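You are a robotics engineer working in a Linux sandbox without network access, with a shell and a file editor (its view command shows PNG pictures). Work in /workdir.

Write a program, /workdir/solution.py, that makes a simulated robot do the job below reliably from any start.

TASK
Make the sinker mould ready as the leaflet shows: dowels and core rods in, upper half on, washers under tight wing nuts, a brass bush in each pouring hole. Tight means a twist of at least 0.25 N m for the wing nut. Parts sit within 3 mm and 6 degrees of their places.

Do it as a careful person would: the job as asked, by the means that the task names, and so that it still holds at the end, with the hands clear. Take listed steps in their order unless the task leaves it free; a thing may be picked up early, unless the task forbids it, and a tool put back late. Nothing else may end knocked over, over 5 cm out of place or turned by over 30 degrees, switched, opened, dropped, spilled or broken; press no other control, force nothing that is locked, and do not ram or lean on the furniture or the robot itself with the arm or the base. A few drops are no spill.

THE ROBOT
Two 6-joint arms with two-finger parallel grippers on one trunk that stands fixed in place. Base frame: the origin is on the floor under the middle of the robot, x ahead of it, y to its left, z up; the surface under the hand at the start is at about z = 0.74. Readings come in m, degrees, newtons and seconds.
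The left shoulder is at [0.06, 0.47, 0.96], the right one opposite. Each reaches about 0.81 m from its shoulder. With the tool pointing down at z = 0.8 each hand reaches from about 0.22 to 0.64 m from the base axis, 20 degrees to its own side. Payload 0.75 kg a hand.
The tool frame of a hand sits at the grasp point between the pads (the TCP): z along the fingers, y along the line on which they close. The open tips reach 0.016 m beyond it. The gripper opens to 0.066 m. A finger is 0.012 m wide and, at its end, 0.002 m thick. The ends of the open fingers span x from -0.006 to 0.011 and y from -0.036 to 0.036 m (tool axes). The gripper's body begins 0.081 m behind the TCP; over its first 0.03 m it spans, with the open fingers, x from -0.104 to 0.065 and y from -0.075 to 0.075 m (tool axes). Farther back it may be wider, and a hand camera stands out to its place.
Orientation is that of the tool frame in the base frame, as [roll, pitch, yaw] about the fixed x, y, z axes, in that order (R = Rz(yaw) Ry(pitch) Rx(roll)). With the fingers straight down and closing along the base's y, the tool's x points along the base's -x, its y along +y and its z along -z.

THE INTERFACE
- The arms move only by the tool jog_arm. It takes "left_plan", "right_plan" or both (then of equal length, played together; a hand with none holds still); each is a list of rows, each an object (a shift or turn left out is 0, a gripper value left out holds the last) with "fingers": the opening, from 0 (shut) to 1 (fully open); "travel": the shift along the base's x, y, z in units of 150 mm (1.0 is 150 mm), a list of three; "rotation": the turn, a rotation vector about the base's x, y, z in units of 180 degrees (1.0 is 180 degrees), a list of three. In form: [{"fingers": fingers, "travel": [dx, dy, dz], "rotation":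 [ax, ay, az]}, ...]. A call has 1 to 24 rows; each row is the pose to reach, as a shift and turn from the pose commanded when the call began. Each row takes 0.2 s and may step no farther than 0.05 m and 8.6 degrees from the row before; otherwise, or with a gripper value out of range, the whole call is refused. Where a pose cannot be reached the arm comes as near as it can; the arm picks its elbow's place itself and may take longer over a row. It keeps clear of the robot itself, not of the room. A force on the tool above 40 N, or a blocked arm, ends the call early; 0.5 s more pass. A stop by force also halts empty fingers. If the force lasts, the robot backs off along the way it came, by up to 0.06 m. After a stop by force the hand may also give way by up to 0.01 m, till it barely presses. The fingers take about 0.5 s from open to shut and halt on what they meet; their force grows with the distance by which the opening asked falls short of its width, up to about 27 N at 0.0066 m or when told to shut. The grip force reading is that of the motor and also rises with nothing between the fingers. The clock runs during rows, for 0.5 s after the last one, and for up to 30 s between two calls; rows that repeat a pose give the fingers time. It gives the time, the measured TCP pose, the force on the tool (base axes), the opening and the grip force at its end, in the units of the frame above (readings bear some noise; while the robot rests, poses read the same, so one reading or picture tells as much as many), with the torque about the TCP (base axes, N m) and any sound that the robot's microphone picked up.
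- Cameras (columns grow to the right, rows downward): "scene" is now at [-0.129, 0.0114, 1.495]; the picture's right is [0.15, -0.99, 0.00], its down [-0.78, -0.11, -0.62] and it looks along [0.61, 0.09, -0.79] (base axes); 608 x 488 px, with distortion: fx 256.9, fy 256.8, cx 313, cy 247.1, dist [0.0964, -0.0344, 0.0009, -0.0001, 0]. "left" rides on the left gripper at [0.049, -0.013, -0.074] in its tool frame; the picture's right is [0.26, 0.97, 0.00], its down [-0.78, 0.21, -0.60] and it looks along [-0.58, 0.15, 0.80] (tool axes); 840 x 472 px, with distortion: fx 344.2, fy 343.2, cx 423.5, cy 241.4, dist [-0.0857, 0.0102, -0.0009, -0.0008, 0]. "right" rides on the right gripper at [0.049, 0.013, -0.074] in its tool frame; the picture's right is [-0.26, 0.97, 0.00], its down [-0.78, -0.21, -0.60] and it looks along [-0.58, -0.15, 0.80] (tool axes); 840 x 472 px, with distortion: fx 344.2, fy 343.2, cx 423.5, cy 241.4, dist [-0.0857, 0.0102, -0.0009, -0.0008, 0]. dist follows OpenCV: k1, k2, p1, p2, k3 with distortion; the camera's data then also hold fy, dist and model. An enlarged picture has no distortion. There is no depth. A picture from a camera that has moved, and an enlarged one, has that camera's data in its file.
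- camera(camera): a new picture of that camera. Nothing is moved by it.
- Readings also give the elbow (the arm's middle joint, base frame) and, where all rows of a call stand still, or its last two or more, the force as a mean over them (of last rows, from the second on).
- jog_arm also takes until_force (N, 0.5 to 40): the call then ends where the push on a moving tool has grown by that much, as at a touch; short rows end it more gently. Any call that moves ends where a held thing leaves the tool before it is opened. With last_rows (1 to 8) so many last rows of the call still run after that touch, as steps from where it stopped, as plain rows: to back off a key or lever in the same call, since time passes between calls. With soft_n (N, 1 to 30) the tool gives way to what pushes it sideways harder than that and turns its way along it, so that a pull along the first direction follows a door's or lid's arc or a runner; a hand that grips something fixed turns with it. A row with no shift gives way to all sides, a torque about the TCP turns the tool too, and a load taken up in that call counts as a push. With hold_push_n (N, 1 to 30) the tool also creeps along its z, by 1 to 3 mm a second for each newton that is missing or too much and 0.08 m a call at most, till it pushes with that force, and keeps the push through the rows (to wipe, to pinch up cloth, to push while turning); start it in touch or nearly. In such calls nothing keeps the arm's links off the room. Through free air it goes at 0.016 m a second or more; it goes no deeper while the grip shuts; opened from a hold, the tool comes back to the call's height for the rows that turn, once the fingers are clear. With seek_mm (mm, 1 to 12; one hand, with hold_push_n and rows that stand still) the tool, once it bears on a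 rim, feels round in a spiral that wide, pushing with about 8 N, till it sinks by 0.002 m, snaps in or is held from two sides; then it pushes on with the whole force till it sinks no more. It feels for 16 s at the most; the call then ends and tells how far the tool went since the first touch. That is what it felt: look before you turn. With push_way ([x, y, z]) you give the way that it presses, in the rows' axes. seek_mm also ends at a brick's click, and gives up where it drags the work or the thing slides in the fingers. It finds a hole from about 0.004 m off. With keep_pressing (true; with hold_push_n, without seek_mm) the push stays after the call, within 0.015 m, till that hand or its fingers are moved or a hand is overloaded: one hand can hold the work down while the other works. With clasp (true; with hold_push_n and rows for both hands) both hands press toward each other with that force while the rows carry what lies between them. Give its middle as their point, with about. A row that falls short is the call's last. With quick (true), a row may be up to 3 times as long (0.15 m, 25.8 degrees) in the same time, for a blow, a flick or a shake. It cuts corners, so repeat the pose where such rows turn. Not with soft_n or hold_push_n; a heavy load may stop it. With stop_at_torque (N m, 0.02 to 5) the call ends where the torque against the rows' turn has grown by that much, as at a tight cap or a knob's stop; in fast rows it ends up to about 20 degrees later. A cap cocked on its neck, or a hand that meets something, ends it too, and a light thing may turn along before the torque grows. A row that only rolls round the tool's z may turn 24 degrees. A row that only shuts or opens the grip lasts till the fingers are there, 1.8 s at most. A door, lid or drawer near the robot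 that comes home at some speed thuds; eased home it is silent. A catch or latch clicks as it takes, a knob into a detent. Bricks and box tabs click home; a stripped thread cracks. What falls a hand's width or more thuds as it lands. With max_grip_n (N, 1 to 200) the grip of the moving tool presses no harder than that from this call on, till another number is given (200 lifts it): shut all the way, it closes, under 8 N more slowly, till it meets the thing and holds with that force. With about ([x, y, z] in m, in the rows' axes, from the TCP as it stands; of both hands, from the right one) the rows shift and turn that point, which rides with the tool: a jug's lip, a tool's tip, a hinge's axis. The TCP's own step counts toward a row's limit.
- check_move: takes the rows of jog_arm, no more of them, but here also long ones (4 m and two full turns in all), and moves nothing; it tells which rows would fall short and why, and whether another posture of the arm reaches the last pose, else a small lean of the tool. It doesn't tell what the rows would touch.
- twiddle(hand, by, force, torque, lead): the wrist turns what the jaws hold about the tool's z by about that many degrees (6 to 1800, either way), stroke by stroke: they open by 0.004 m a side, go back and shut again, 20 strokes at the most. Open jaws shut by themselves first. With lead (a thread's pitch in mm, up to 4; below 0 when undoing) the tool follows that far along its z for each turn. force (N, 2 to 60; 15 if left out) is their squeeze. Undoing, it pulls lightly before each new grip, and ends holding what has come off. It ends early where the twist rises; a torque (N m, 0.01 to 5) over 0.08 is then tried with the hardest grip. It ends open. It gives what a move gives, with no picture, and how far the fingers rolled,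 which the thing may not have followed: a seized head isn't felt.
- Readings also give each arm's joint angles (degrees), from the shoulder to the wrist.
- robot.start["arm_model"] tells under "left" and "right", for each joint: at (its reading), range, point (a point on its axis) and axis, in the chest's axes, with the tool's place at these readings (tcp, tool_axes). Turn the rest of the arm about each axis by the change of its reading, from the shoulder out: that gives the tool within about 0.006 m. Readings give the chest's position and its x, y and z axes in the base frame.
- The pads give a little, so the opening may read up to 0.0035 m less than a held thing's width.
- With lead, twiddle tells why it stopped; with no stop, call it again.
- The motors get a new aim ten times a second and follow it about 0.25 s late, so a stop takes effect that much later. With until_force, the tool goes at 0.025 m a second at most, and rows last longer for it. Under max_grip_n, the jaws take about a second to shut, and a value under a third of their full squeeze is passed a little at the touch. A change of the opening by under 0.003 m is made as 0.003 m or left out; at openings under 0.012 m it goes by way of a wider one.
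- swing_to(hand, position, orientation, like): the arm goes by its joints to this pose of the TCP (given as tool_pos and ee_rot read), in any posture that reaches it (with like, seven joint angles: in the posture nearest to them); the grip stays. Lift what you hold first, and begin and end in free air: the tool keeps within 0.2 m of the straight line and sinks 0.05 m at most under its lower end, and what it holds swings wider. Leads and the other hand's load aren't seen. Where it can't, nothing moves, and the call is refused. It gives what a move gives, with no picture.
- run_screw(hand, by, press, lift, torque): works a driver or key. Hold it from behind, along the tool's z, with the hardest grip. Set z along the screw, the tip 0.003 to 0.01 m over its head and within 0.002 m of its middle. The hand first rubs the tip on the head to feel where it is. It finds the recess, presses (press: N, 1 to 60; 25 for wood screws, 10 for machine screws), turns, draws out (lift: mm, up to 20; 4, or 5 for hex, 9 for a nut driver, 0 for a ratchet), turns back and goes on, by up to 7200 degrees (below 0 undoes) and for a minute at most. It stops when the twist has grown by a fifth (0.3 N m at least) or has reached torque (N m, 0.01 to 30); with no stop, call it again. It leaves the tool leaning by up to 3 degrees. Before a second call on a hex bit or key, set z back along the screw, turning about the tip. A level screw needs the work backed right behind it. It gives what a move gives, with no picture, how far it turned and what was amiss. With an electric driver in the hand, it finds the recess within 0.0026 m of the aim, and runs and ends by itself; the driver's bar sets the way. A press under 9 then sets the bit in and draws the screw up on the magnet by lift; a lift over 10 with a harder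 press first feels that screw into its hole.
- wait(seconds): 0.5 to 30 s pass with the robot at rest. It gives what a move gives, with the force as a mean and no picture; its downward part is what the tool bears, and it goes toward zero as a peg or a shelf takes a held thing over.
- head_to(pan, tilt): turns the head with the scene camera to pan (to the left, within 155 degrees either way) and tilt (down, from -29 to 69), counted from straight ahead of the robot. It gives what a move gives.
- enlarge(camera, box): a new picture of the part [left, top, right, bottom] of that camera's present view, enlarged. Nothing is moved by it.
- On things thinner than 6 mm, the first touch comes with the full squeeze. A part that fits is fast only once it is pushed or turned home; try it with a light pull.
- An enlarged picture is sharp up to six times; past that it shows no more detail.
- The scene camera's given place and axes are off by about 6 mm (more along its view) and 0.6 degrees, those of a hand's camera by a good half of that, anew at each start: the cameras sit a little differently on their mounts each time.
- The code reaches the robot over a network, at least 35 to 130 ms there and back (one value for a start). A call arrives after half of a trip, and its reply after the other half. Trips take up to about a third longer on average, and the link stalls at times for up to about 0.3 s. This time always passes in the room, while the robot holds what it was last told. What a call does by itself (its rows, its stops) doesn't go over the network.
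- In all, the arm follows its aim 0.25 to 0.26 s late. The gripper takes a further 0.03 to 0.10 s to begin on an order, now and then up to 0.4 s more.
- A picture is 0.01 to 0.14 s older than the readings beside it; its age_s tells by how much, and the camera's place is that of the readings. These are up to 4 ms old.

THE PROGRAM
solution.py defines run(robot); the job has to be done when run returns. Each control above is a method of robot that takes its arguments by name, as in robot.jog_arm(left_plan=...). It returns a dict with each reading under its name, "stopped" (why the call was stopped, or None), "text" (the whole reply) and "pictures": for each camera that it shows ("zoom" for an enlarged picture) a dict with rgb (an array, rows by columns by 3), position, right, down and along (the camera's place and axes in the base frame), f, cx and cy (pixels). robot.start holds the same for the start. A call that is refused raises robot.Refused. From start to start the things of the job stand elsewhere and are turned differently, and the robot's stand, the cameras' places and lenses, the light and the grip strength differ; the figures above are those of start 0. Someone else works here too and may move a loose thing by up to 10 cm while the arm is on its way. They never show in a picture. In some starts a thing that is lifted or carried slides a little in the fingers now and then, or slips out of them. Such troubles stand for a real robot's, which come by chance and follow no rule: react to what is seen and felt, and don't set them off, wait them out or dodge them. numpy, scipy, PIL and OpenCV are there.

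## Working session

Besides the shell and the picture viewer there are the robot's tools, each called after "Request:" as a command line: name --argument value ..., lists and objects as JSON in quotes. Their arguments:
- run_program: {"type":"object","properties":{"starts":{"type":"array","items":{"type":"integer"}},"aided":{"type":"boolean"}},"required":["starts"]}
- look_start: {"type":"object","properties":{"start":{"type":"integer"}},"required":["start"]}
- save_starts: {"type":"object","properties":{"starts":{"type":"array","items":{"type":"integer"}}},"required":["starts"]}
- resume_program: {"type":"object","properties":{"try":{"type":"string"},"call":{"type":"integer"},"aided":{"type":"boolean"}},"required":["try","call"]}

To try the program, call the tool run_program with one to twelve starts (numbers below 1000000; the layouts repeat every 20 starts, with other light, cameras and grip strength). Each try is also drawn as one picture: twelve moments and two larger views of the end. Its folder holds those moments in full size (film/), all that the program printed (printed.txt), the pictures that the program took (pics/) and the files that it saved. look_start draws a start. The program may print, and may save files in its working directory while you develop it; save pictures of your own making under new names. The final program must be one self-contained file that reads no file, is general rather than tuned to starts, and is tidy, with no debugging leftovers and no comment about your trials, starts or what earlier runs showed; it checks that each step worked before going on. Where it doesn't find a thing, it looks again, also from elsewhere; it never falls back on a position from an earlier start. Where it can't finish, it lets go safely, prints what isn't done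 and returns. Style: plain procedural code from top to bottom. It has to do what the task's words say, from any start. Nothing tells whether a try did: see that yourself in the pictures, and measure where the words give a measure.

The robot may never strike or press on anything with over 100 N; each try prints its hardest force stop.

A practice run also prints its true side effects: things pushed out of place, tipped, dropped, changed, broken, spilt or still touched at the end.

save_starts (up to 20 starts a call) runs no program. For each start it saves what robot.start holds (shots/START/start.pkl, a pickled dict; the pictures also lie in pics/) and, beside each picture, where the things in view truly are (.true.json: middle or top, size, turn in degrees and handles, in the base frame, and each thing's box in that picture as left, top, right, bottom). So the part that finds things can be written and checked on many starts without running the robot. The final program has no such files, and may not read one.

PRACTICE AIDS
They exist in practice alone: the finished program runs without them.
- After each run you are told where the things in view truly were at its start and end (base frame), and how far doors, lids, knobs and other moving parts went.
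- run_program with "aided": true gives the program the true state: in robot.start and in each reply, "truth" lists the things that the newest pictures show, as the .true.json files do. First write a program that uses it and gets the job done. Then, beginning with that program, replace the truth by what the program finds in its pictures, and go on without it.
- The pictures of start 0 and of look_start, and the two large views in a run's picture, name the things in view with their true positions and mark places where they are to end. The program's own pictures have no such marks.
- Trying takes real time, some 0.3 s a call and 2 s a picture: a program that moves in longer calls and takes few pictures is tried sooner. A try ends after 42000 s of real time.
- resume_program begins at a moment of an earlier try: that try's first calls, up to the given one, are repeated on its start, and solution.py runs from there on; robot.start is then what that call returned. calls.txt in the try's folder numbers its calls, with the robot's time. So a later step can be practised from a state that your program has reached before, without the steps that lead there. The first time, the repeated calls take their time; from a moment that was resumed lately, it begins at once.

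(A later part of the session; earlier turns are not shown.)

```bash
cd /workdir && cat src/p6_plan.py
```

```text
# ---------------------------------------------------------------- room and grips

CELL, MAP_CORNER, MAP_SIZE = 2 * MM, np.array([0.1, -0.8]), np.array([400, 826])
MAP_POINTS = np.stack(np.meshgrid(*[np.arange(n) * CELL for n in MAP_SIZE], indexing="ij"), -1) + MAP_CORNER
FULL_OPENING = 66 * MM
PLAYS = np.array([10, 7, 4.5]) * MM
LEEWAY = 3 * MM
TIP = np.array([3.1, 0, 16.7]) * MM
WORKING_REACH = 0.592
# The upper front edge of the robot's own plinth, as x and z.
PLINTH_CORNER = np.array([0.168, 0.822])
SET_DOWN_COST = 5


def cells_of(points):
    x, y = (np.clip(((points[..., i] - MAP_CORNER[i]) / CELL + 0.5).astype(int), 0, MAP_SIZE[i] - 1) for i in (0, 1))
    return x * MAP_SIZE[1] + y


def disc(radius):
    return cv2.getStructuringElement(cv2.MORPH_ELLIPSE, (2 * radius + 1, 2 * radius + 1))


def front_edge(job, view):
    """How far ahead the bench begins."""
    aim_view(job, view)
    rows = MAP_POINTS[55:200, 160:640:8]
    green = sample(colours_of(job, view), project(view, np.dstack([rows, 0 * rows[..., 0] + TABLE]))[0].round()) == BENCH
    return rows[np.argmax(green.mean(1) > 0.4), 0, 0]


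def chart_clutter(job, view):
    """Maps the height of whatever large stands on the bench and is no part of the job, taken to be as deep as high."""
    colours = colours_of(job, view)
    foreign = ((colours == WOOD) | (colours > DIM)).astype(np.uint8)
    for thing in known(job):
        blank(view, foreign, FORMS[thing.kind], place_of(job, thing), 0)
    foreign = cv2.morphologyEx(cv2.morphologyEx(foreign, cv2.MORPH_CLOSE, disc(1)), cv2.MORPH_OPEN, disc(12))
    points = MAP_POINTS[::2, ::2]
    covered, heights = points[..., 0] > job.front + 0.01, np.full(points.shape[:2], TABLE, np.float32)
    for level in np.arange(0, 0.7, 0.014):
        covered &= sample(foreign, project(view, np.dstack([points, 0 * heights + TABLE + level]))[0].round()) > 0
        heights += covered * 0.55 * 0.014
    heights = cv2.morphologyEx(heights, cv2.MORPH_CLOSE, np.ones((1, 21)))
    job.clutter = cv2.resize(heights, tuple(MAP_SIZE[::-1]), interpolation=cv2.INTER_NEAREST)
    job.clutter[MAP_POINTS[..., 0] < job.front] = TABLE - 2 * MM


def relief(job, things):
    """The height of the clutter and of the given things over each cell."""
    heights = job.clutter.copy()
    for thing in things:
        for solid in FORMS[thing.kind].solids:
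            corners = apply(thing.T, solid["corners"])[:, :2] - MAP_CORNER
            window = tuple(slice(max(0, int(a / CELL)), int(b / CELL) + 2) for a, b in zip(corners.min(0), corners.max(0)))
            normals = solid["normals"] @ thing.T[:3, :3].T
            room = solid["offsets"] + normals @ thing.T[:3, 3] - MAP_POINTS[window] @ normals[:, :2].T
            room += 0.6 * MM * np.linalg.norm(normals[:, :2], axis=1)
            up = normals[:, 2] > -1e-6
            top = (room[..., up] / np.maximum(normals[up, 2], 1e-6)).min(-1)
            bottom = (room[..., ~up] / normals[~up, 2]).max(-1)
            heights[window] = np.maximum(heights[window], np.where(top > bottom, top, 0))
    return heights


def room_of(job, *besides):
    """The relief of all that is not held, as it is and widened for finger tips, fingers and the gripper's body."""
    heights = relief(job, [thing for thing in known(job) if not thing.hand and thing not in besides])
    return Record(plain=heights, **{name: cv2.dilate(heights, disc(radius)).ravel()
                                    for name, radius in (("tips", 1), ("fingers", 2), ("body", 5))})


def hand_points(opening):
    """Points on the finger tips, on the rest of the fingers and on the gripper's body, in the tool's axes."""
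    def slices(levels, count):
        return np.array([(x, side * (opening / MM / 2 + y), z) for z in levels for side in (-1, 1)
                         for x in np.linspace(-1.75 - 0.38 * (16.7 - z), 8.1 + 0.26 * (16.7 - z), count)
                         for y in (0.1 * (16.7 - z), 1.7 + 0.41 * (16.7 - z))]) * MM

    body = [(x, y, z) for x, z in ((-17, -72), (19, -72), (-25, -100), (30, -100)) for y in range(-78, 79, 26)]
    body += [(x, y, z) for x, z in ((55, -71), (66, -82), (36, -85), (-104, -95), (-114, -120), (-84, -105), (-40, -87))
             for y in (-21, 0, 21)]
    body += [(x, y, -190) for x in (-40, 40) for y in (-40, 40)]
    return slices((16.7, 12, 7, 1), 3), slices((-6, -15, -25, -36, -48), 4), np.array(body) * MM


def headroom(heights, T, points):
    """How far the lowest of some points, carried by each of the poses T, stays over a relief."""
    moved = points.astype(np.float32) @ T[:, :3, :3].astype(np.float32).transpose(0, 2, 1) + T[:, None, :3, 3].astype(np.float32)
    return (moved[..., 2] - heights[cells_of(moved)]).min(1)


def tip_room(heights, T, width, play):
    """How far the finger tips stay over a relief while they shut on a part from play beyond its width."""
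    return headroom(heights, T, np.vstack([hand_points(width + play)[0], hand_points(width)[0]]))


def crowding(room, T, width):
    """What it costs to grip something of this width at the poses T; infinite where the hand has no room."""
    _, fingers, body = hand_points(width + PLAYS[0])
    space = headroom(room.body, T, body) / MM
    cost = np.where(space < 3, np.inf, np.maximum(12 - space, 0) / 4.5)
    free = np.flatnonzero(cost < np.inf)
    T = T[free]
    edge = np.vstack([hand_points(width + play)[0][:12] for play in (0, PLAYS[-1])])
    space = headroom(room.fingers, T, fingers) / MM
    cost[free] += np.where((space < -2) | (headroom(room.plain.ravel(), T, edge) < -LEEWAY), np.inf, np.maximum(3 - space, 0))
    for heights, play, weight in ((room.tips, PLAYS[-1], 4), (room.tips, PLAYS[0], 1.5), (room.body, PLAYS[0], 0.4)):
        cost[free] += weight * np.clip((MM - tip_room(heights, T, width, play)) / (6 * MM), 0, 1)
    return cost


def plinth_room(T):
    """How much room the gripper has at the poses T before the robot takes it to meet its own plinth."""
    body = T[:, :3] @ np.array([(-0.006, 0, -0.073, 1), (-0.032, 0, -0.104, 1)]).T
    return np.linalg.norm(np.maximum(body[:, ::2] - PLINTH_CORNER[:, None], 0), axis=1).min(1) - 0.095


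def strain(job, hand, T):
    """What the arm's posture costs with the tool at the poses T; infinite where it is out of reach."""
    q, reach = readings_for(job, hand, T)
    spare = np.minimum(q - JOINT_LOW, JOINT_HIGH - q)
    cost = (np.maximum(reach - 0.54, 0) / 0.035) ** 2 + (np.arccos(np.clip(-T[:, 2, 2], -1, 1)) / (32 * DEG)) ** 2
    cost += (T[:, 2, 1] / 0.2) ** 2 + (np.maximum(35 * DEG - spare[:, 4], 0) / (20 * DEG)) ** 2 + 0.1 * np.abs(q[:, 5])
    return np.where((plinth_room(T) > 0) & (reach < WORKING_REACH) & (spare > 6 * DEG).all(1), cost, np.inf)


def pose_over(job, point, distance, opening, anew=False):
    """The hand and pose, pointing at a point from a distance, that are easiest to get to or that see it anew."""
    poses = np.array([pose(point) @ spin(2, yaw * DEG) @ spin(1, lean * DEG) @ DOWN @ pose(-distance * EZ)
                      for yaw in range(0, 360, 15) for lean in range(-30, 41, 10)])
    ways = np.array([np.abs(readings_for(job, hand, poses)[0] - job.arms[hand].q).max(1) for hand in HANDS])
    cost = np.array([strain(job, hand, poses) for hand in HANDS]) + 3 * crowding(room_of(job), poses, opening)
    cost += 2 * np.abs(ways - job.dice.uniform(1.2, 2.6)) if anew else 0.5 * ways
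    side, best = np.unravel_index(cost.argmin(), cost.shape)
    return HANDS[side] if cost.min() < np.inf else None, poses[best]


def make_grip(T, width, bite, seats=False, roll=24):
    """A pinch of the origin of T, with the tips bite millimetres past it and the jaws up to roll degrees off level."""
    return Record(T=T @ DOWN @ pose(bite * MM * EZ - TIP), width=width * MM, seats=seats, roll=roll * DEG)


def grips_across(height, heading, width, bite, widest=180, seats=True):
    """Grips at a height on a part's axis that lean from it by up to widest degrees."""
    return [make_grip(pose(height * MM * EZ) @ spin(2, heading * DEG) @ spin(1, lean * DEG), width, bite, seats)
            for lean in range(-widest, widest + (widest < 180), 5)]


def grips_along(height, width, bite, headings=(0,), roll=24):
    """Grips of a part by its ends."""
    return [make_grip(pose(height * MM * EZ) @ spin(2, heading * DEG) @ spin(0, side * DEG), width, bite, roll=roll)
            for heading in headings for side in (-90, 90)]


HUB_GRIP = make_grip(pose(np.array([-1.6, 0, -5.3]) * MM), 15.3, 1.5, seats=True)
GRIPS = {"dowel": (grips_across(9, 0, 9.7, 1.5) + grips_along(0, 30, 2.5)
                   + grips_across(-1, 0, 9.7, 1.5, seats=False)[::3] + grips_across(-9, 0, 9.7, 1.5, seats=False)[::3]),
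         "rod": grips_across(-27, 0, 12.2, 2.5) + grips_across(-4, 0, 3.6, 2, seats=False)[::2],
         "bush": grips_across(4, 0, 21.6, 2.5) + grips_along(0, 22.2, 3),
         "washer": grips_across(0, 0, 21.8, 0.7, 35),
         "upper": grips_across(2.5, 0, 52, 1.5, 30) + grips_across(2.5, 180, 52, 1.5, 30),
         "nut": ([HUB_GRIP] + grips_across(-5.3, 0, 15.3, 1.5, 35, seats=False)
                 + grips_along(-5.3, 9.4, 0.5, range(-30, 31, 15), roll=65))}
# The turns about its axis that leave a part as it was.
ALIKE = {kind: spin(2, np.arange(0, 360, step) * DEG)
         for kind, step in dict(dowel=10, bush=10, washer=10, rod=90, nut=180, upper=360).items()}
# A rod that lies rolled a little may be pinched askew.
ASKEW = dict(ALIKE, rod=(ALIKE["rod"][:, None] @ spin(2, np.array([0, -10, 10, -20, 20]) * DEG)).reshape(-1, 4, 4))


def grip_costs(job, room, places, turns, grips):
    """For each place of a part, each hand and each grip: the cost at the best of some turns, and that turn."""
    parts = np.reshape(places, (-1, 1, 4, 4)) @ turns
    costs = np.full((len(places), 2, len(grips), len(turns)), np.inf)
    for g, grip in enumerate(grips):
        upward = parts[:, :, 2, :3] @ grip.T[:3, :3]
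        place, turned = np.nonzero((upward[..., 2] < -np.cos(max(grip.roll, 58 * DEG)))
                                   & (np.abs(upward[..., 1]) < np.sin(grip.roll)))
        T = parts[place, turned] @ grip.T
        cost = np.array([strain(job, hand, T) for hand in HANDS])
        some = np.flatnonzero(cost.min(0) < np.inf)
        if len(some):
            cost[:, some] += crowding(room, T[some], grip.width)
        costs[place, :, g, turned] = cost.T
    return costs.min(-1), costs.argmin(-1)


def parking_places(job, room, kind, barred, tilts):
    """Poses with one of some tilts in which a part can be set down on flat free ground, clear of the barred cells."""
    form, places, dice = FORMS[kind], [], job.dice
    high = cv2.dilate(room.plain + barred, disc(5)).ravel()
    low = cv2.erode(room.plain, disc(2)).ravel()
    levels = TABLE + MM * np.array([0, PLATE_TOP, BOARD_TOP] + [UPPER_TOP] * (kind == "washer"))
    spots = MAP_POINTS[::5, ::5].reshape(-1, 2)
    far = np.array([np.linalg.norm(spots - SHOULDER[hand][:2], axis=1) for hand in HANDS])
    spots = spots[np.argsort(far.max(0) + dice.uniform(0, 0.25, len(spots)) + (far.min(0) > 0.6) + (spots[:, 0] < job.front + 0.04))]
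    for tilt in tilts:
        yaws = [0] if kind in ROUND and tilt[2, 2] == 1 else np.arange(0, 360, 30)
        for yaw in yaws:
            T = spin(2, yaw * DEG) @ tilt
            steps = [np.linspace(a, b, int((b - a) / (6 * MM)) + 2) for a, b in zip(form.corners.min(0), form.corners.max(0))]
            foot = np.unique(apply(T, np.stack(np.meshgrid(*steps), -1).reshape(-1, 3))[:, :2].round(4), axis=0)
            cells = cells_of(spots[:1500, None] + foot)
            floor = low[cells].min(1)
            flat = np.flatnonzero((high[cells].max(1) < floor + MM) & (np.abs(floor[:, None] - levels).min(1) < MM))
            flat = np.r_[flat[:12], dice.permutation(flat[12:])[:12]] if len(yaws) > 1 else flat[:400:3]
            places += [pose([*spots[i], floor[i] - apply(T, form.corners)[:, 2].min()]) @ T for i in flat]
    return places


def tipping_places(job):
    """Poses on the mould from which a nut falls upright, and those it falls into.

    A nut on its side can only be held by its end faces, and the hand has to roll far to raise it: that takes a high place.
    """
    upright = [job.base.T @ pose(np.array([x, BLOCK_Y, UPPER_TOP + 10]) * MM) @ spin(2, yaw * DEG)
               for x in (-51, -17, 17, 51) for yaw in range(0, 360, 15)]
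    edge = pose(np.array([0, -7.75, -10]) * MM)
    ways = (edge @ spin(0, 30 * DEG) @ inverse(edge), np.eye(4))
    return ([T @ way @ spin(2, turned * DEG) for T in upright for turned in range(-30, 31, 15)] for way in ways)


def plan_route(job, kind, seats, barred=0, tilts=None):
    """The places on the way of a part, what is left to do from each, and what each grip costs from then on.

    Without seats, the way ends at any parking place.
    """
    room = room_of(job, *[thing for thing in loose(job, kind) if seats and lies_on_mould(job, thing) and kind != "nut"])
    tilts = tilts or [spin(0, rest * DEG) for rest in dict(rod=(90,), upper=(0,), washer=(0,)).get(kind, (0, 90))]
    places = seats + parking_places(job, room, kind, barred, tilts)
    put = grip_costs(job, room, places, ALIKE[kind], GRIPS[kind])[0]
    put[:len(seats), :, [not grip.seats for grip in GRIPS[kind]]] = np.inf
    rests, take = places, put
    if kind == "nut" and seats:
        tipped, fallen = tipping_places(job)
        put = np.vstack([put, grip_costs(job, room, tipped, ALIKE[kind], GRIPS[kind])[0]])
        take = np.vstack([take, grip_costs(job, room, fallen, ALIKE[kind], GRIPS[kind])[0]])
        places, rests = places + tipped, rests + fallen
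    left = np.where(np.arange(len(places)) < (len(seats) or len(places)), 0, np.inf)
    for _ in range(5):
        onward = (put + left[:, None, None]).min(0, initial=np.inf)
        left = np.minimum(left, (take + onward).min((1, 2)) + SET_DOWN_COST)
    return Record(places=places, rests=rests, seats=len(seats), left=left, onward=onward)


def best_move(job, thing, route):
    """The hand and grip with which a part is best picked up for a route; the more often it was tried, the more by chance."""
    costs, turns = grip_costs(job, room_of(job, thing), [thing.T], ASKEW[thing.kind], GRIPS[thing.kind])
    total = costs[0] + route.onward + max(thing.tries - 2, 0) * job.dice.uniform(0, 1, route.onward.shape)
    at = np.unravel_index(total.argmin(), total.shape)
    return Record(thing=thing, cost=total[at], effort=costs[0][at], hand=HANDS[at[0]], grip=GRIPS[thing.kind][at[1]],
                  turn=ASKEW[thing.kind][turns[0][at]])


def best_slide(job, thing):
    """The shift along the ground that takes a part to where it has the best grip."""
    room, points = room_of(job, thing), apply(thing.T, FORMS[thing.kind].point)
    shifts = np.array([spin(2, angle)[:3, 0] * length for angle in np.arange(16) * np.pi / 8 for length in (0.02, 0.035, 0.05)])
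    way = points + np.linspace(0.2, 1, 5)[:, None, None, None] * shifts[:, None]
    blocked = (room.plain.ravel()[cells_of(way)] > way[..., 2] + 2 * MM).mean((0, 2))
    costs = grip_costs(job, room, [pose(shift) @ thing.T for shift in shifts], ASKEW[thing.kind], GRIPS[thing.kind])[0]
    costs = np.minimum(costs.min((1, 2)), 20) + 300 * blocked + 40 * np.linalg.norm(shifts, axis=1)
    costs += 100 * (way[-1, ..., 0].min(-1) < job.front + 0.02) + job.dice.uniform(0, thing.tries, len(costs))
    return shifts[costs.argmin()]


def best_place(job, hand, route):
    """Where on its route a part is best put, as it now sits in the hand: the place's index and the part's turn."""
    thing, grip, side = job.arms[hand].held, job.arms[hand].grip, HANDS.index(hand)
    held = Record(T=inverse(thing.T), width=grip.width, roll=grip.roll)
    room = room_of(job)
    for drop in (0, 3 * MM, 6 * MM):
        costs, turns = grip_costs(job, room, [raised(T, drop) for T in route.places], ALIKE[thing.kind], [held])
        total = costs[:, side, 0] + route.left
        total[:route.seats] += 0 if grip.seats else np.inf
        if total.min(initial=np.inf) < np.inf:
            return total.argmin(), ALIKE[thing.kind][turns[total.argmin(), side, 0]]
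    raise Trouble(f"no way to put the {thing.kind} down")


# ---------------------------------------------------------------- bringing the mould within reach

DRAG_X = 103 * MM
TRAIL = 0.27
EASY_REACH = 0.555


def on_base(states, x, y):
    """Where a point of the base (metres) lies for states given as x, y and yaw."""
    c, s = np.cos(states[..., 2]), np.sin(states[..., 2])
    return np.stack([states[..., 0] + c * x - s * y, states[..., 1] + s * x + c * y], -1)


def shortfall(hand, states, seat, axis=None):
    """How far an upright hand falls short of a seat; if it may lean along one axis of the base only, counted along that."""
    to = on_base(states, *seat[:2, 3]) - SHOULDER[hand][:2]
    if axis is None:
        return np.maximum(np.linalg.norm(to, axis=-1) - EASY_REACH, 0)
    to = np.abs(on_base(states * [0, 0, -1], to[..., 0], to[..., 1]))
    room = EASY_REACH ** 2 - to[..., 1 - axis] ** 2
    return np.maximum(to[..., axis] - np.sign(room) * np.sqrt(np.abs(room)), 0)


def awkwardness(job, states):
    """How hard the mould is to work on: above all, a hand has to stand upright over each stud."""
    cost = sum((np.minimum(*(shortfall(hand, states, seat) for hand in HANDS)) / 0.01) ** 2 for seat in SEATS["nut"])
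    cost += (np.maximum(job.front - plate_outline(states)[..., 0].min(-1), 0) / 0.015) ** 2
    for kind, axis, most in (("dowel", None, 4), ("rod", 1, 4), ("upper", 0, 12), ("bush", None, 4)):
        hand = HANDS[int(sum(thing.T[1, 3] for thing in loose(job, kind)) < 0)]
        cost += sum(np.minimum((shortfall(hand, states, seat, axis) / 0.1) ** 2, 1) * most for seat in SEATS[kind]) / 2
    return cost


def drag_grips(end):
    """Tool poses in the base's axes with the fingers on the sides of its block, at one of its ends."""
    return np.array([pose([end * DRAG_X, BLOCK_Y * MM, (17 + abs(roll) / 6) * MM]) @ spin(0, roll * DEG)
                     @ spin(1, lean * DEG) @ spin(2, flip) @ DOWN @ pose(-TIP)
                     for roll in (0, -11, 11) for lean in range(-40, 41, 10) for flip in (0, np.pi)])


def plate_outline(states):
    x, y = np.linspace(-0.13, 0.13, 14), np.linspace(-0.055, 0.055, 7)
    return on_base(states[..., None, :], np.r_[x, x, 0 * y - 0.13, 0 * y + 0.13], np.r_[0 * x - 0.055, 0 * x + 0.055, y, y])


def free_distance(heights):
    return cv2.distanceTransform((heights < TABLE + MM).astype(np.uint8), cv2.DIST_L2, 3).ravel() * CELL


def pulled(state, end, shifts):
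    """The states that the base passes through when one end is led along each of some shifts, in centimetre steps."""
    held, yaw, trace = on_base(state, end * DRAG_X, BLOCK_Y * MM), np.full(len(shifts), state[2]), []
    for step in range(1, 17):
        yaw = yaw + end * (np.cos(yaw) * shifts[:, 1] - np.sin(yaw) * shifts[:, 0]) / TRAIL
        trace.append(np.c_[on_base(np.c_[held + step * shifts, yaw], -end * DRAG_X, -BLOCK_Y * MM), yaw])
    return np.array(trace)


def plan_drags(job):
    """The strokes that bring the base, drawn like a trailer by one end or the other, to a better place."""
    fixed = free_distance(relief(job, known(job, *BOARDS)))
    movable, room = free_distance(relief(job, loose(job))), room_of(job)
    start = np.r_[job.base.T[:2, 3], yaw_of(job.base.T)]
    least = min(7 * MM, fixed[cells_of(plate_outline(start))].min())
    shifts = 0.01 * np.c_[np.cos(np.arange(24) * np.pi / 12), np.sin(np.arange(24) * np.pi / 12)]
    grips = {end: drag_grips(end) for end in (-1, 1)}
    beam, best = [(0, start, [])], (awkwardness(job, start), [])
    for depth in range(6):
        ahead = []
        for (spent, state, strokes), end, hand in product(beam, grips, HANDS):
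            tools = pose([*state[:2], TABLE]) @ spin(2, state[2]) @ grips[end]
            effort = strain(job, hand, tools) + 60 * np.abs(tools[:, 2, 1])
            effort += 0 if depth else crowding(room, tools, FULL_OPENING - PLAYS[-1])
            if effort.min() == np.inf:
                continue
            grip, trace = grips[end][effort.argmin()], pulled(state, end, shifts)
            rim, wrist = plate_outline(trace), on_base(trace, *apply(grip, -WRIST_TO_TCP * EZ)[:2])
            barred = (fixed[cells_of(rim)].min(-1) < least) | (rim[..., 0].min(-1) < job.front - 0.045)
            barred |= np.linalg.norm(wrist - SHOULDER[hand][:2], axis=-1) > WORKING_REACH
            cost = np.cumsum(np.where(barred, np.inf, 0.02) + 0.4 * (movable[cells_of(rim)].min(-1) < least), 0)
            cost += spent + 0.8 + 0.15 * effort.min()
            ahead += [(cost[step, i], trace[step, i], strokes, hand, end, grip, trace[:step + 1, i])
                      for step, i in np.argwhere(cost < np.inf) if step]
        if not ahead:
            break
        states = np.array([way[1] for way in ahead])
        worth = np.array([way[0] for way in ahead]) + awkwardness(job, states)
        order = np.argsort(worth)
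        order = order[np.sort(np.unique(np.round(states[order] / [0.02, 0.02, 0.12]), axis=0, return_index=True)[1])]
        beam = [(spent, state, strokes + [Record(hand=hand, end=end, grip=grip, states=trace)])
                for spent, state, strokes, hand, end, grip, trace in (ahead[i] for i in order[:60])]
        best = min(best, (worth[order[0]], beam[0][2]), key=lambda way: way[0])
    return best[1]


def swept_cells(strokes):
    """A map of where the base passes."""
    cells = np.zeros(MAP_SIZE, np.uint8)
    for stroke in strokes:
        for rim in plate_outline(stroke.states):
            paint(cells, (rim - MAP_CORNER)[:, ::-1] / CELL, 1)
    return cells
```

```bash
cd /workdir && cat dev/mk.sh dev/aid.py dev/trace.py dev/e12.py dev/at.py dev/s.py dev/w.sh; cat /tmp/t.py; ls runs | tail -30
```

```text
cd /workdir; if [ "$1" = e0 ]; then cat src/p[1-9]_*.py dev/aid.py > solution.py; else cat src/p[1-9]_*.py dev/aid.py dev/trace.py dev/$1.py dev/logwrap.py > solution.py; fi; python3 dev/undef.py

# ---- practice helpers
np.set_printoptions(precision=2,suppress=True,linewidth=200)
import pickle,time,os
U6=np.repeat([1e3,1/DEG],3)
NAMES={'sinker mould base':'base','core rod':'rod','brass sprue bush':'bush','upper mould half':'upper','steel dowel':'dowel','thick washer':'washer','wing nut':'nut'}
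def ori(p,yaw=0,tilt=0): return pose(p)@spin(2,yaw*DEG)@spin(1,tilt*DEG)@DOWN
class _P(pickle.Pickler):
    def persistent_id(s,o): return 'R' if o is Record else None
class _U(pickle.Unpickler):
    def persistent_load(s,i): return Record
def _n(job): return getattr(job.robot,'_n',0)
def save(job,name):
    r,v=job.robot,getattr(job,'scene',None); job.robot=None
    if v is not None:
        if not hasattr(v,'file'): v.file=f'scene{getattr(r,"_n",0)}.jpg'; cv2.imwrite(v.file,v.smooth.astype(np.uint8),[1,97]); v.dir=os.getcwd()
        job.scene=Record(**{k:x for k,x in vars(v).items() if k not in('smooth','level','edges','colours')})
    _P(open(name+'.pkl','wb')).dump(job); job.robot,job.scene=r,v
def load(robot,f):
    job=_U(open(f,'rb')).load(); job.robot=robot; v=getattr(job,'scene',None)
    if v is not None:
        import glob
        g=[x for x in [os.path.dirname(f)+'/'+v.file]+sorted(glob.glob('/workdir/runs/*_'+os.path.dirname(f).split('_')[-1]+'/'+v.file))[::-1] if os.path.exists(x)]
        v.smooth=cv2.imread(g[0]).astype(np.float32); v.level=cv2.GaussianBlur(v.smooth,(0,0),5); v.edges=v.colours=None; v.screens=[]
    return job
def overlay(job,view,name):
    aim_view(job,view); im=(255*(view.smooth/255)**.7).astype(np.uint8)
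    for th in known(job)+(fingers_of(job,view.camera) if view.camera!='scene' else []):
        for u,v in outline(view,FORMS[th.kind],place_of(job,th),blockers_for(job,view,th))[2]: cv2.circle(im,(int(u*16),int(v*16)),8,(255,0,255),-1,cv2.LINE_AA,4)
    cv2.imwrite(name+'.jpg',im[...,::-1])

# ---- tracing
PEND=[]; TRUTH=[]
def flush(job):
    while PEND: v,n=PEND.pop(); overlay(job,v,f'v{n}')
def wrap(name):
    def deco(f):
        old=globals()[name]; globals()[name]=lambda *a,**k: f(old,*a,**k)
    return deco
def P(job,*a): print(f'[{_n(job)}]',*a)
def mm(v): return np.round(np.asarray(v)*1e3,1).tolist()
def ck(job): flush(job); save(job,f'c{_n(job)}')
def terr(job,th):
    if th.T is None: return ''
    L=job.robot._log; T=place_of(job,th); tr=next((e[2]['truth'] for e in L[::-1] if 'truth' in e[2]),[])
    c=[(np.array(t['centre'])-(th.kind in('base','mould'))*.03*EZ,t['tilt']) for t in tr if NAMES.get(t['name'])==th.kind.replace('mould','base')]
    if not c: return f'tilt {angle_between(T[:3,2],EZ)/DEG:.0f}'
    p,tilt=min(c,key=lambda x:np.linalg.norm(x[0]-T[:3,3]))
    return f'err{mm(T[:3,3]-p)} tilt {angle_between(T[:3,2],EZ)/DEG:.0f}/{tilt:.0f}'
def nm(job,th): return f'{th.kind}#{job.things.index(th)}'
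@wrap('look')
def _(old,job,hand,*a):
    flush(job); v=old(job,hand,*a); PEND.append((v,_n(job))); return v
@wrap('calibrate')
def _(old,job): old(job); P(job,'CALIBRATED',[(t.kind,terr(job,t)) for t in known(job,'base','upper')],(job.error[ZEROS['left']]/DEG).round(1),(job.error[ZEROS['right']]/DEG).round(1))
@wrap('glance')
def _(old,job,p):
    flush(job); v=old(job,p); PEND.append((v,_n(job))); return v
@wrap('send')
def _(old,job,*a,**k): flush(job); return old(job,*a,**k)
@wrap('swing')
def _(old,job,*a,**k): flush(job); return old(job,*a,**k)
@wrap('follow_up')
def _(old,job,view,th,*a):
    T0=th.T; f=old(job,view,th,*a)
    P(job,'  see',th.kind,'held' if th.hand else '',f'{f.support:.2f} w{f.weight:.0f}' if f else 'NOT SEEN',np.round(gap(th.T,T0)*U6,1).tolist(),terr(job,th)); return f
@wrap('inspect')
def _(old,job,th):
    T0=th.T; old(job,th); P(job,'inspect' if th.sure else '!inspect',nm(job,th),th.sure,mm(T0[:3,3]),mm((th.T-T0)[:3,3]) if th.T is not None else None,terr(job,th))
@wrap('discover')
def _(old,job,view):
    m=missing(job); old(job,view)
    if m and len(m)<20: P(job,'discover',view.camera,[(nm(job,t),mm(t.T[:3,3])) if t.T is not None else nm(job,t) for t in m])
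    elif m: P(job,'discover first, missing',[nm(job,t) for t in missing(job)])
@wrap('survey')
def _(old,job):
    ck(job); s=[t for t in loose(job) if t.sure]; old(job); P(job,'SURVEY doubts',[nm(job,t) for t in s if not t.sure]); overlay(job,job.scene,f'v{_n(job)}')
@wrap('pick_up')
def _(old,job,m,route):
    P(job,'PICK',nm(job,m.thing),mm(m.thing.T[:3,3]),'up',m.thing.T[2,:3].round(2).tolist(),m.hand,'grip',[g is m.grip for g in GRIPS[m.thing.kind]].index(True),f'cost {m.cost:.1f}/{m.effort:.1f}')
    return old(job,m,route)
@wrap('set_jaws')
def _(old,job,hand,o): old(job,hand,o); P(job,'  jaws',round(o*1e3,1),'->',round(job.arms[hand].opening*1e3,1),'N',job.robot._log[-1][2][hand+'_finger_force'])
@wrap('misfit')
def _(old,job,th,goal):
    r=old(job,th,goal); P(job,'  misfit',mm(r),'F',job.arms[th.hand].force if th.hand else ''); return r
@wrap('set_down')
def _(old,job,hand,route,i,turned):
    goal=route.places[i]@turned
    P(job,'SET DOWN',mm(goal[:3,3]),goal[2,:3].round(1),'q',(readings_for(job,hand,goal@inverse(job.arms[hand].held.T))[0]/DEG).round()); return old(job,hand,route,i,turned)
@wrap('insert')
def _(old,job,hand,seat): P(job,'INSERT',mm(seat[:3,3])); return old(job,hand,seat)
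@wrap('note_seat')
def _(old,job,th,seats):
    L=inverse(job.base.T)@th.T; seat=min(seats,key=lambda s:np.linalg.norm((s-L)[:3,3]))
    r=old(job,th,seats)
    if np.linalg.norm((L-seat)[:3,3])<.015 and th.sure: P(job,'SEATED' if r else '!UNSEATED',nm(job,th),np.round(gap(L,seat)*U6,1)[:3].tolist(),round(angle_between(L[:3,2],seat[:3,2])/DEG,1)); return r
@wrap('move_part')
def _(old,job,*a): ck(job); return old(job,*a)
@wrap('run_down')
def _(old,job,*a): ck(job); return old(job,*a)
@wrap('clear_hands')
def _(old,job): ck(job); P(job,'CLEAR'); return old(job)
@wrap('forget')
def _(old,job): print('!FORGET') if hasattr(job,'P') else 0; return old(job)
@wrap('on_stud')
def _(old,job,hand,nut,**k):
    y=yaw_of(nut.T); r=old(job,hand,nut,**k); P(job,'  on stud %.1f yaw %.0f (%.0f)'%(r/MM,yaw_of(nut.T)/DEG,y/DEG),terr(job,nut)); return r
@wrap('tighten')
def _(old,job,hand):
    n=len(job.robot._log); r=old(job,hand); P(job,'TIGHTEN',r,[e[2][hand+'_moment'][2] for e in job.robot._log[n:]]); return r
@wrap('drag')
def _(old,job,s):
    ck(job); P(job,'DRAG',s.hand,s.end,len(s.states),'tool z',s.grip[:3,2].round(2),'to',s.states[-1]*[1e3,1e3,1/DEG]); old(job,s)
    P(job,'  base at',mm(job.base.T[:2,3]),round(yaw_of(job.base.T)/DEG,1))
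class Trouble(Exception):
    def __str__(s): return '!! '+s.args[0]
def seek_try(job,hand,seat,force,width):
    th=job.arms[hand].held; t0=[e[2]['time'] for e in job.robot._log if 'time' in e[2]][-1]
    r=job.robot.jog_arm(**{hand+'_plan':[{}]*2},hold_push_n=force,seek_mm=width,push_way=[0,0,-1]); note_readings(job,r)
    P(job,'SEEK',force,width,round(r['time']-t0,1),'s',r['stopped'],[k+': '+str(r[k])[:150] for k in r if k not in job.robot.start and k not in('stopped','text','truth')]); misfit(job,th,seat)
    job.arms[hand].way=np.zeros(6); creep(job,hand,tool_of(job,hand)); check_both(job,hand); misfit(job,th,seat)
def run(robot):
    if robot.start['time']<400:
        job=load(robot,'/workdir/runs/034_start115/c120.pkl'); kind='bush'; seat=SEATS['dowel'][0]@pose(3.4*MM*EZ); entry=7.6; low=-2
        offs=[(1,0),(0,1),(-1.2,0),(0,-1.2),(2,0),(0,2),(-1.5,-1.5),(1.5,-1.5)]
    else:
        job=load(robot,'/workdir/runs/034_start111/c431.pkl'); kind='upper'; seat=SEATS['upper'][0]; offs=[]
    route=plan_route(job,kind,[job.base.T@seat]); move=min((best_move(job,t,route) for t in loose(job,kind)),key=lambda m:m.cost)
    hand=pick_up(job,move,route); i,turned=best_place(job,hand,route); seat=seat@turned; th=move.thing; extra=np.zeros(3); entry=ENTRY[kind]
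    travel(job, hand, lifted(job, hand, job.base.T @ seat @ inverse(th.T), (entry + 25) * MM)); check_both(job, hand)
    glide(job, hand, raised(job.base.T @ seat, (entry + 6) * MM) @ inverse(th.T), 6 * MM)
    if kind=='upper': offs=[(0,0),(1.2,0),(0,1.2),(-1.2,0),(0,-1.2),(0,0)]
    for k,o in enumerate(offs):
        aim=pose(np.r_[o,0]*MM)@seat; P(job,'OFFSET',o)
        line_up(job,hand,aim,extra); hold_over(job,hand,pose(extra)@aim,entry-1); misfit(job,th,seat)
        seek_try(job,hand,seat,(10,6)[k%2],(3,4)[k//2%2])
        if kind=='upper' and misfit(job,th,seat)[:,2].mean()>4*MM: seek_try(job,hand,seat,10,3)
        if kind=='upper' and misfit(job,th,seat)[:,2].mean()>4*MM: seek_try(job,hand,seat,10,3)
        h=misfit(job,th,seat)[:,2].mean()/MM
        for z in np.arange(h+4,entry+9,5): hold_over(job,hand,seat,z)
import sys,glob,json,re,os,pickle,time; sys.path.insert(0,'/workdir')
import solution as S
from solution import *
def pic(f):
    p=json.load(open(f)); p['rgb']=cv2.imread(f[:-4]+'png')[...,::-1].copy(); return p
LOGS={}
def log(run):
    if run not in LOGS: LOGS[run]=pickle.load(open(f'/workdir/runs/{run}/log.pkl','rb'))
    return LOGS[run]
def picfile(run,n):
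    L=log(run); want=L[n][2]['pictures']['zoom']['position']; k=sum(1 for e in L[:n+1] if 'zoom' in e[2].get('pictures',{}))
    return sorted(glob.glob(f'/workdir/runs/{run}/pics/*_zoom.json'),key=lambda f:int(f.split('/')[-1].split('_')[0]))[k-1]
def view_at(job,run,n,besides=None):
    L=log(run); h=L[n][1]['camera']; note_readings(job,next(e[2] for e in L[n::-1] if 'left_tool_pos' in e[2]))
    v=make_view(pic(picfile(run,n)),h)
    if h!='scene': study(job,v,besides)
    return v
def state(run,ck): return load(None,f'/workdir/runs/{run}/c{ck}.pkl')
import sys,glob,re
# s.py NNN [max items] : troubles of each run on one line
for d in sorted(glob.glob(f'/workdir/runs/{sys.argv[1]}*')):
    try: t=open(d+'/out.txt').read()
    except OSError: continue
    n=0; out=[]
    for l in t.split('\n'):
        m=re.match(r'\[(\d+)\]',l); n=m.group(1) if m else n
        if l.startswith('!'): out.append(f"{n}:"+re.sub(r'stopped: .*(40 N|left the tool|out of reach|blocked).*',r'\1',l.lstrip('! ')).replace('the ','')[:42])
        elif '!inspect' in l: out.append(f"{n}:?"+l.split()[2])
        elif 'SLIDE' in l or 'BEAR' in l: out.append(f"{n}:bear")
        elif re.search('ready|Not in place|Error|TIGHTEN False',l): out.append(l[:50])
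    k=int(sys.argv[2]) if len(sys.argv)>2 else 12
    if len(out)>k: out=out[:k-1]+[f'..{len(out)-k}..']+out[-1:]
    print(d.split('start')[-1],f"p{t.count('PICK')} d{t.count('DRAG')} n{n}",'|',' | '.join(out))
# window of a log: w.sh run from to [width] [extra grep -v]
grep -v "^  File\|^    \|^Trace" /workdir/runs/$1/out.txt | awk -v a=$2 -v b=$3 '/^\[[0-9]/{n=substr($1,2)+0} n>=a&&n<=b' | grep -v "see base\|see mould\|see nut board\|see rod board${5:+\\|$5}" | cut -c1-${4:-150}
import sys; sys.path.insert(0,'/workdir/dev')
from at import *
S.LEAST=0
for run,ck,i,ns,ps in (('037_start116',877,14,(801,803,805,807),([.4238,-.0574,.7947],[.4005,-.0649,.798],[.40,0,.798])),('037_start122',994,13,(951,953,955),([.3315,-.0173,.798],[.33,.02,.798],[.35,.06,.798]))):
  job=state(run,ck); th=job.things[i]
  for n in ns:
    th.T=None; v=view_at(job,run,n)
    for p in ps:
        believe(job,th,pose(p),doubt(5,5)); th.surveyed=False; t=time.time()
        o=[(round((f.worth-.4)/2,2),round(f.support,2),k,(f.T[:3,3]*1e3).round().astype(int).tolist(),f.T[2,2].round(1)) for k,f in enumerate(fits_by_edges(job,v,th))]
        print(n,'%.1f'%(time.time()-t),str(sorted(o)[::-1][:4]).replace('np.float64','').replace('(','').replace(')',''))
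029_start55
030_start55
031_start55
032_start55
033_start100
033_start107
033_start109
033_start112
034_start101
034_start102
034_start103
034_start104
034_start105
034_start106
034_start108
034_start110
034_start111
034_start113
034_start114
034_start115
035_start115
036_start111
037_start116
037_start117
037_start118
037_start119
037_start122
037_start123
037_start124
037_start125
```

```bash
cd /workdir && python3 dev/s.py 037 14; cat dev/rd.py dev/rows.py; bash dev/w.sh 037_start118 456 560 170 misfit | head -60
```

```text
116 p22 d4 n1307 | 785:nut is not on its stud | 803:?nut#14 | 803:?nut#14 | 807:?nut#14 | 813:?nut#14 | 828:?nut#14 | 838:?nut#14 | 857:?nut#14 | 871:?nut#14 | 877:no nut is to be had | 895:?nut#14 | 913:?nut#14 | 943:no nut is to be had | ..3.. | The mould is ready.
117 p22 d4 n998 | 428:right arm left tool | 513:right arm 40 N | The mould is ready.
118 p14 d3 n745 | 471:right arm 40 N | 523:right arm 40 N | 576:right arm 40 N | 630:right arm 40 N | 647:FORGET | 727:right arm 40 N | Not in place: 1 upper, 2 washer, 2 nut, 5 bush
119 p21 d3 n1030 | The mould is ready.
122 p20 d5 n1236 | 459:right arm 40 N | 934:nut is not on its stud | 953:?nut#13 | 994:no nut is to be had | 1019:?nut#13 | 1057:no nut is to be had | 1112:?nut#13 | 1121:no nut is to be had | 1121:FORGET | 1179:?nut#13 | 1188:?nut#13 | 1196:?nut#13 | 1227:?nut#13 | ..1.. | Not in place: 1 nut, 5 bush
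123 p22 d3 n1063 | 410:right arm 40 N | 414:right arm 40 N | 418:right arm 40 N | 422:right arm 40 N | 426:right arm 40 N | 426:right arm 40 N | The mould is ready.
124 p22 d4 n1053 | 355:rod is not where it was | The mould is ready.
125 p21 d3 n1005 | 79:left arm left tool | The mould is ready.
import sys,pickle; sys.path.insert(0,'/workdir')
from solution import *
# rd.py run hand a b : readings
L=pickle.load(open(f'/workdir/runs/{sys.argv[1]}/log.pkl','rb')); h=sys.argv[2]
for n in range(int(sys.argv[3]),int(sys.argv[4])+1):
    k,a,r=L[n]
    if h+'_tool_pos' in r and (h+'_plan' in a or a.get('hand')==h):
        T=read_pose(r,h); q,re=joints_for(h,T)
        print(n,k[:3],len(a.get(h+'_plan',[])),(T[:3,3]*1e3).round().astype(int),'z',T[:3,2].round(2),'reach %.3f'%re,'F',np.round(r[h+'_wrist_force']).astype(int),'o%.1f'%(r[h+'_opening']*1e3),(r['stopped'] or '')[:20])
import sys,pickle; sys.path.insert(0,'/workdir')
from solution import *
L=pickle.load(open(f'/workdir/runs/{sys.argv[1]}/log.pkl','rb')); h=sys.argv[2]
for n in map(int,sys.argv[3:]):
    k,a,r=L[n]; r0=next(e[2] for e in L[n-1::-1] if h+'_tool_pos' in e[2]); T0=read_pose(r0,h)
    print(n,k,r['stopped'] and r['stopped'][:60],'F',r[h+'_wrist_force'],'M',r[h+'_moment'],'before F',r0[h+'_wrist_force'])
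    for row in a.get(h+'_plan',[])[:9]:
        T=nudge(T0,np.r_[np.array(row['travel'])*.15,np.array(row['rotation'])*np.pi]); q,re=joints_for(h,T)
        print('   ',(T[:3,3]*1e3).round(),(q/DEG).round(),'%.3f'%re)
    T=read_pose(r,h); print('  end',(T[:3,3]*1e3).round(),(joints_for(h,T)[0]/DEG).round())
[456]   see upper  0.82 w131 [-0.3, -0.3, 0.2, -0.1, -0.1, -0.1] err[3.2, 2.8, 0.2] tilt 0/0
[456] PICK upper#10 [471.2, -59.2, 748.2] up [0.0, 0.0, 1.0] right grip 17 cost 0.2/0.1
[459]   see upper  0.84 w189 [0.1, -0.0, 0.3, -0.1, 0.0, 0.0] err[3.3, 2.8, 0.5] tilt 0/0
[461]   see upper  0.84 w191 [-0.1, 0.1, -0.2, 0.0, 0.1, -0.0] err[3.2, 2.9, 0.3] tilt 0/0
[462]   jaws 62.0 -> 61.8 N 0.0
[469]   jaws 0.0 -> 51.8 N 33.3
[471]   see upper held 0.82 w152 [-0.3, 0.1, -0.1, -0.6, -0.0, 0.2] err[2.5, 2.3, 1.0] tilt 3/3
[471] INSERT [0.0, 18.0, 40.0]
!! the right arm stopped: stopped in row 4 (right hand): the force on the tool passed its limit at 40 N (the readings are from after the stop); the commanded pose is now 
[472] CLEAR
[475]   see upper held 0.81 w142 [-0.1, 0.0, -0.0, -0.0, -0.8, -0.0] err[3.6, 3.4, 0.6] tilt 6/6
[475] SET DOWN [460.0, -50.0, 748.0] [0. 0. 1.] q [ 45.  51.  67.   4.  50. -13.]
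[478]   see upper held 0.83 w142 [-0.0, -0.0, 0.0, -0.0, 0.0, 0.0] err[2.8, 2.2, 0.5] tilt 1/1
[486]   jaws 62.0 -> 61.8 N 0.1
[488]   see upper  0.84 w190 [-0.2, 0.1, 0.2, -0.0, -0.0, -0.1] err[2.7, 2.7, 0.2] tilt 0/0
[500]   see upper  0.82 w315 [0.0, 0.3, 0.1, -0.1, -0.2, 0.1] err[2.7, 2.9, 0.3] tilt 0/0
[500] SURVEY doubts []
[502]   see dowel  0.79 w47 [0.0, 0.1, 0.1, -0.2, 0.2, 0.0] err[2.0, 2.8, 0.1] tilt 0/0
[502] SEATED dowel#4 [-0.1, -0.1, 0.1] 0.3
[502]   see dowel  NOT SEEN [0.0, 0.0, 0.0, 0.0, 0.0, 0.0] err[3.6, 2.0, 0.0] tilt 0/0
[505]   see dowel  0.76 w48 [-0.0, -0.1, 1.7, -0.1, 0.1, -0.0] err[3.6, 2.0, 1.7] tilt 0/0
[505] SEATED dowel#3 [0.0, 0.0, 1.7] 0.2
[507]   see rod  0.83 w95 [0.6, -0.5, 0.3, 0.2, -0.5, -0.0] err[2.2, 2.9, 0.3] tilt 90/1
[507] SEATED rod#9 [0.1, 0.8, 0.3] 0.3
[507]   see rod  0.83 w95 [1.4, -1.1, 0.6, 0.3, -0.2, 0.4] err[2.7, 2.8, 0.6] tilt 90/1
[507] SEATED rod#7 [0.1, 1.8, 0.6] 0.4
[507]   see rod  NOT SEEN [0.0, 0.0, 0.0, 0.0, 0.0, 0.0] err[1.8, 3.3, 0.0] tilt 90/1
[509]   see rod  0.84 w94 [1.4, -1.0, 0.5, 0.4, -0.3, 0.3] err[3.3, 2.2, 0.6] tilt 90/1
[509] SEATED rod#8 [0.1, 1.8, 0.5] 0.3
[509]   see rod  0.81 w116 [1.1, -1.3, 0.7, 0.4, 0.2, 0.4] err[3.6, 2.4, 0.7] tilt 90/1
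[509] SEATED rod#5 [0.4, 1.6, 0.7] 0.6
[509]   see rod  NOT SEEN [0.0, 0.0, 0.0, 0.0, 0.0, 0.0] err[4.0, 2.1, -0.0] tilt 90/1
[511]   see rod  0.82 w116 [-0.1, -0.0, 0.8, 0.2, -0.1, 0.9] err[3.9, 2.1, 0.8] tilt 90/1
[511] SEATED rod#6 [0.1, -0.1, 0.8] 0.9
[511] PICK upper#10 [459.9, -49.0, 748.1] up [-0.0, 0.0, 1.0] right grip 17 cost 0.2/0.1
[513]   see upper  0.84 w188 [-0.0, -0.2, 0.3, -0.0, 0.2, -0.1] err[2.9, 2.8, 0.5] tilt 0/0
[515]   see upper  0.84 w191 [-0.0, 0.1, 0.0, 0.0, 0.1, -0.0] err[2.9, 2.9, 0.5] tilt 0/0
[516]   jaws 62.0 -> 61.8 N 0.1
[521]   jaws 0.0 -> 51.8 N 33.0
[523]   see upper held 0.82 w148 [0.0, 0.0, -0.0, -0.5, -0.1, 0.0] err[3.2, 2.5, 0.4] tilt 3/3
[523] INSERT [0.0, 18.0, 40.0]
!! the right arm stopped: stopped in row 4 (right hand): the force on the tool passed its limit at 40 N (the readings are from after the stop); the commanded pose is now 
[524] CLEAR
[527]   see upper held 0.82 w144 [-0.1, -0.0, 0.0, 0.0, -0.1, 0.3] err[3.6, 2.8, 0.6] tilt 6/6
[527] SET DOWN [460.0, -40.0, 748.0] [0. 0. 1.] q [ 46.  52.  65.   4.  51. -12.]
[530]   see upper held 0.84 w144 [-0.0, 0.0, 0.0, -0.0, -0.0, -0.0] err[2.7, 3.0, 0.8] tilt 1/1
[538]   jaws 62.0 -> 61.8 N 0.0
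[540]   see upper  0.84 w190 [-0.0, 0.3, 0.5, -0.1, -0.1, -0.1] err[3.5, 3.3, 0.5] tilt 0/0
[552]   see upper  0.83 w315 [-0.2, 0.2, -0.2, 0.0, -0.2, 0.1] err[3.4, 3.5, 0.3] tilt 0/0
[552] SURVEY doubts []
[554]   see dowel  0.77 w47 [0.2, 0.3, 0.1, 0.2, -0.2, 0.0] err[3.0, 3.2, 0.1] tilt 0/0
[554] SEATED dowel#4 [-0.3, 0.0, 0.1] 0.3
[554]   see dowel  NOT SEEN [0.0, 0.0, 0.0, 0.0, 0.0, 0.0] err[3.7, 2.2, -0.0] tilt 0/0
[557]   see dowel  0.74 w48 [0.0, -0.1, 1.6, -0.1, 0.2, 0.0] err[3.6, 2.1, 1.6] tilt 0/0
[557] SEATED dowel#3 [0.0, 0.0, 1.6] 0.2
[559]   see rod  0.83 w94 [-1.0, 0.6, 0.3, 0.0, -0.3, 0.5] err[2.5, 3.2, 0.3] tilt 90/1
[559] SEATED rod#9 [0.0, -1.2, 0.3] 0.5
[559]   see rod  0.82 w95 [-1.0, 0.5, 0.5, -0.0, -0.1, 0.3] err[3.2, 2.5, 0.5] tilt 90/1
[559] SEATED rod#7 [0.1, -1.1, 0.5] 0.3
[559]   see rod  NOT SEEN [0.0, 0.0, 0.0, 0.0, 0.0, 0.0] err[3.8, 1.4, 0.0] tilt 90/1
```

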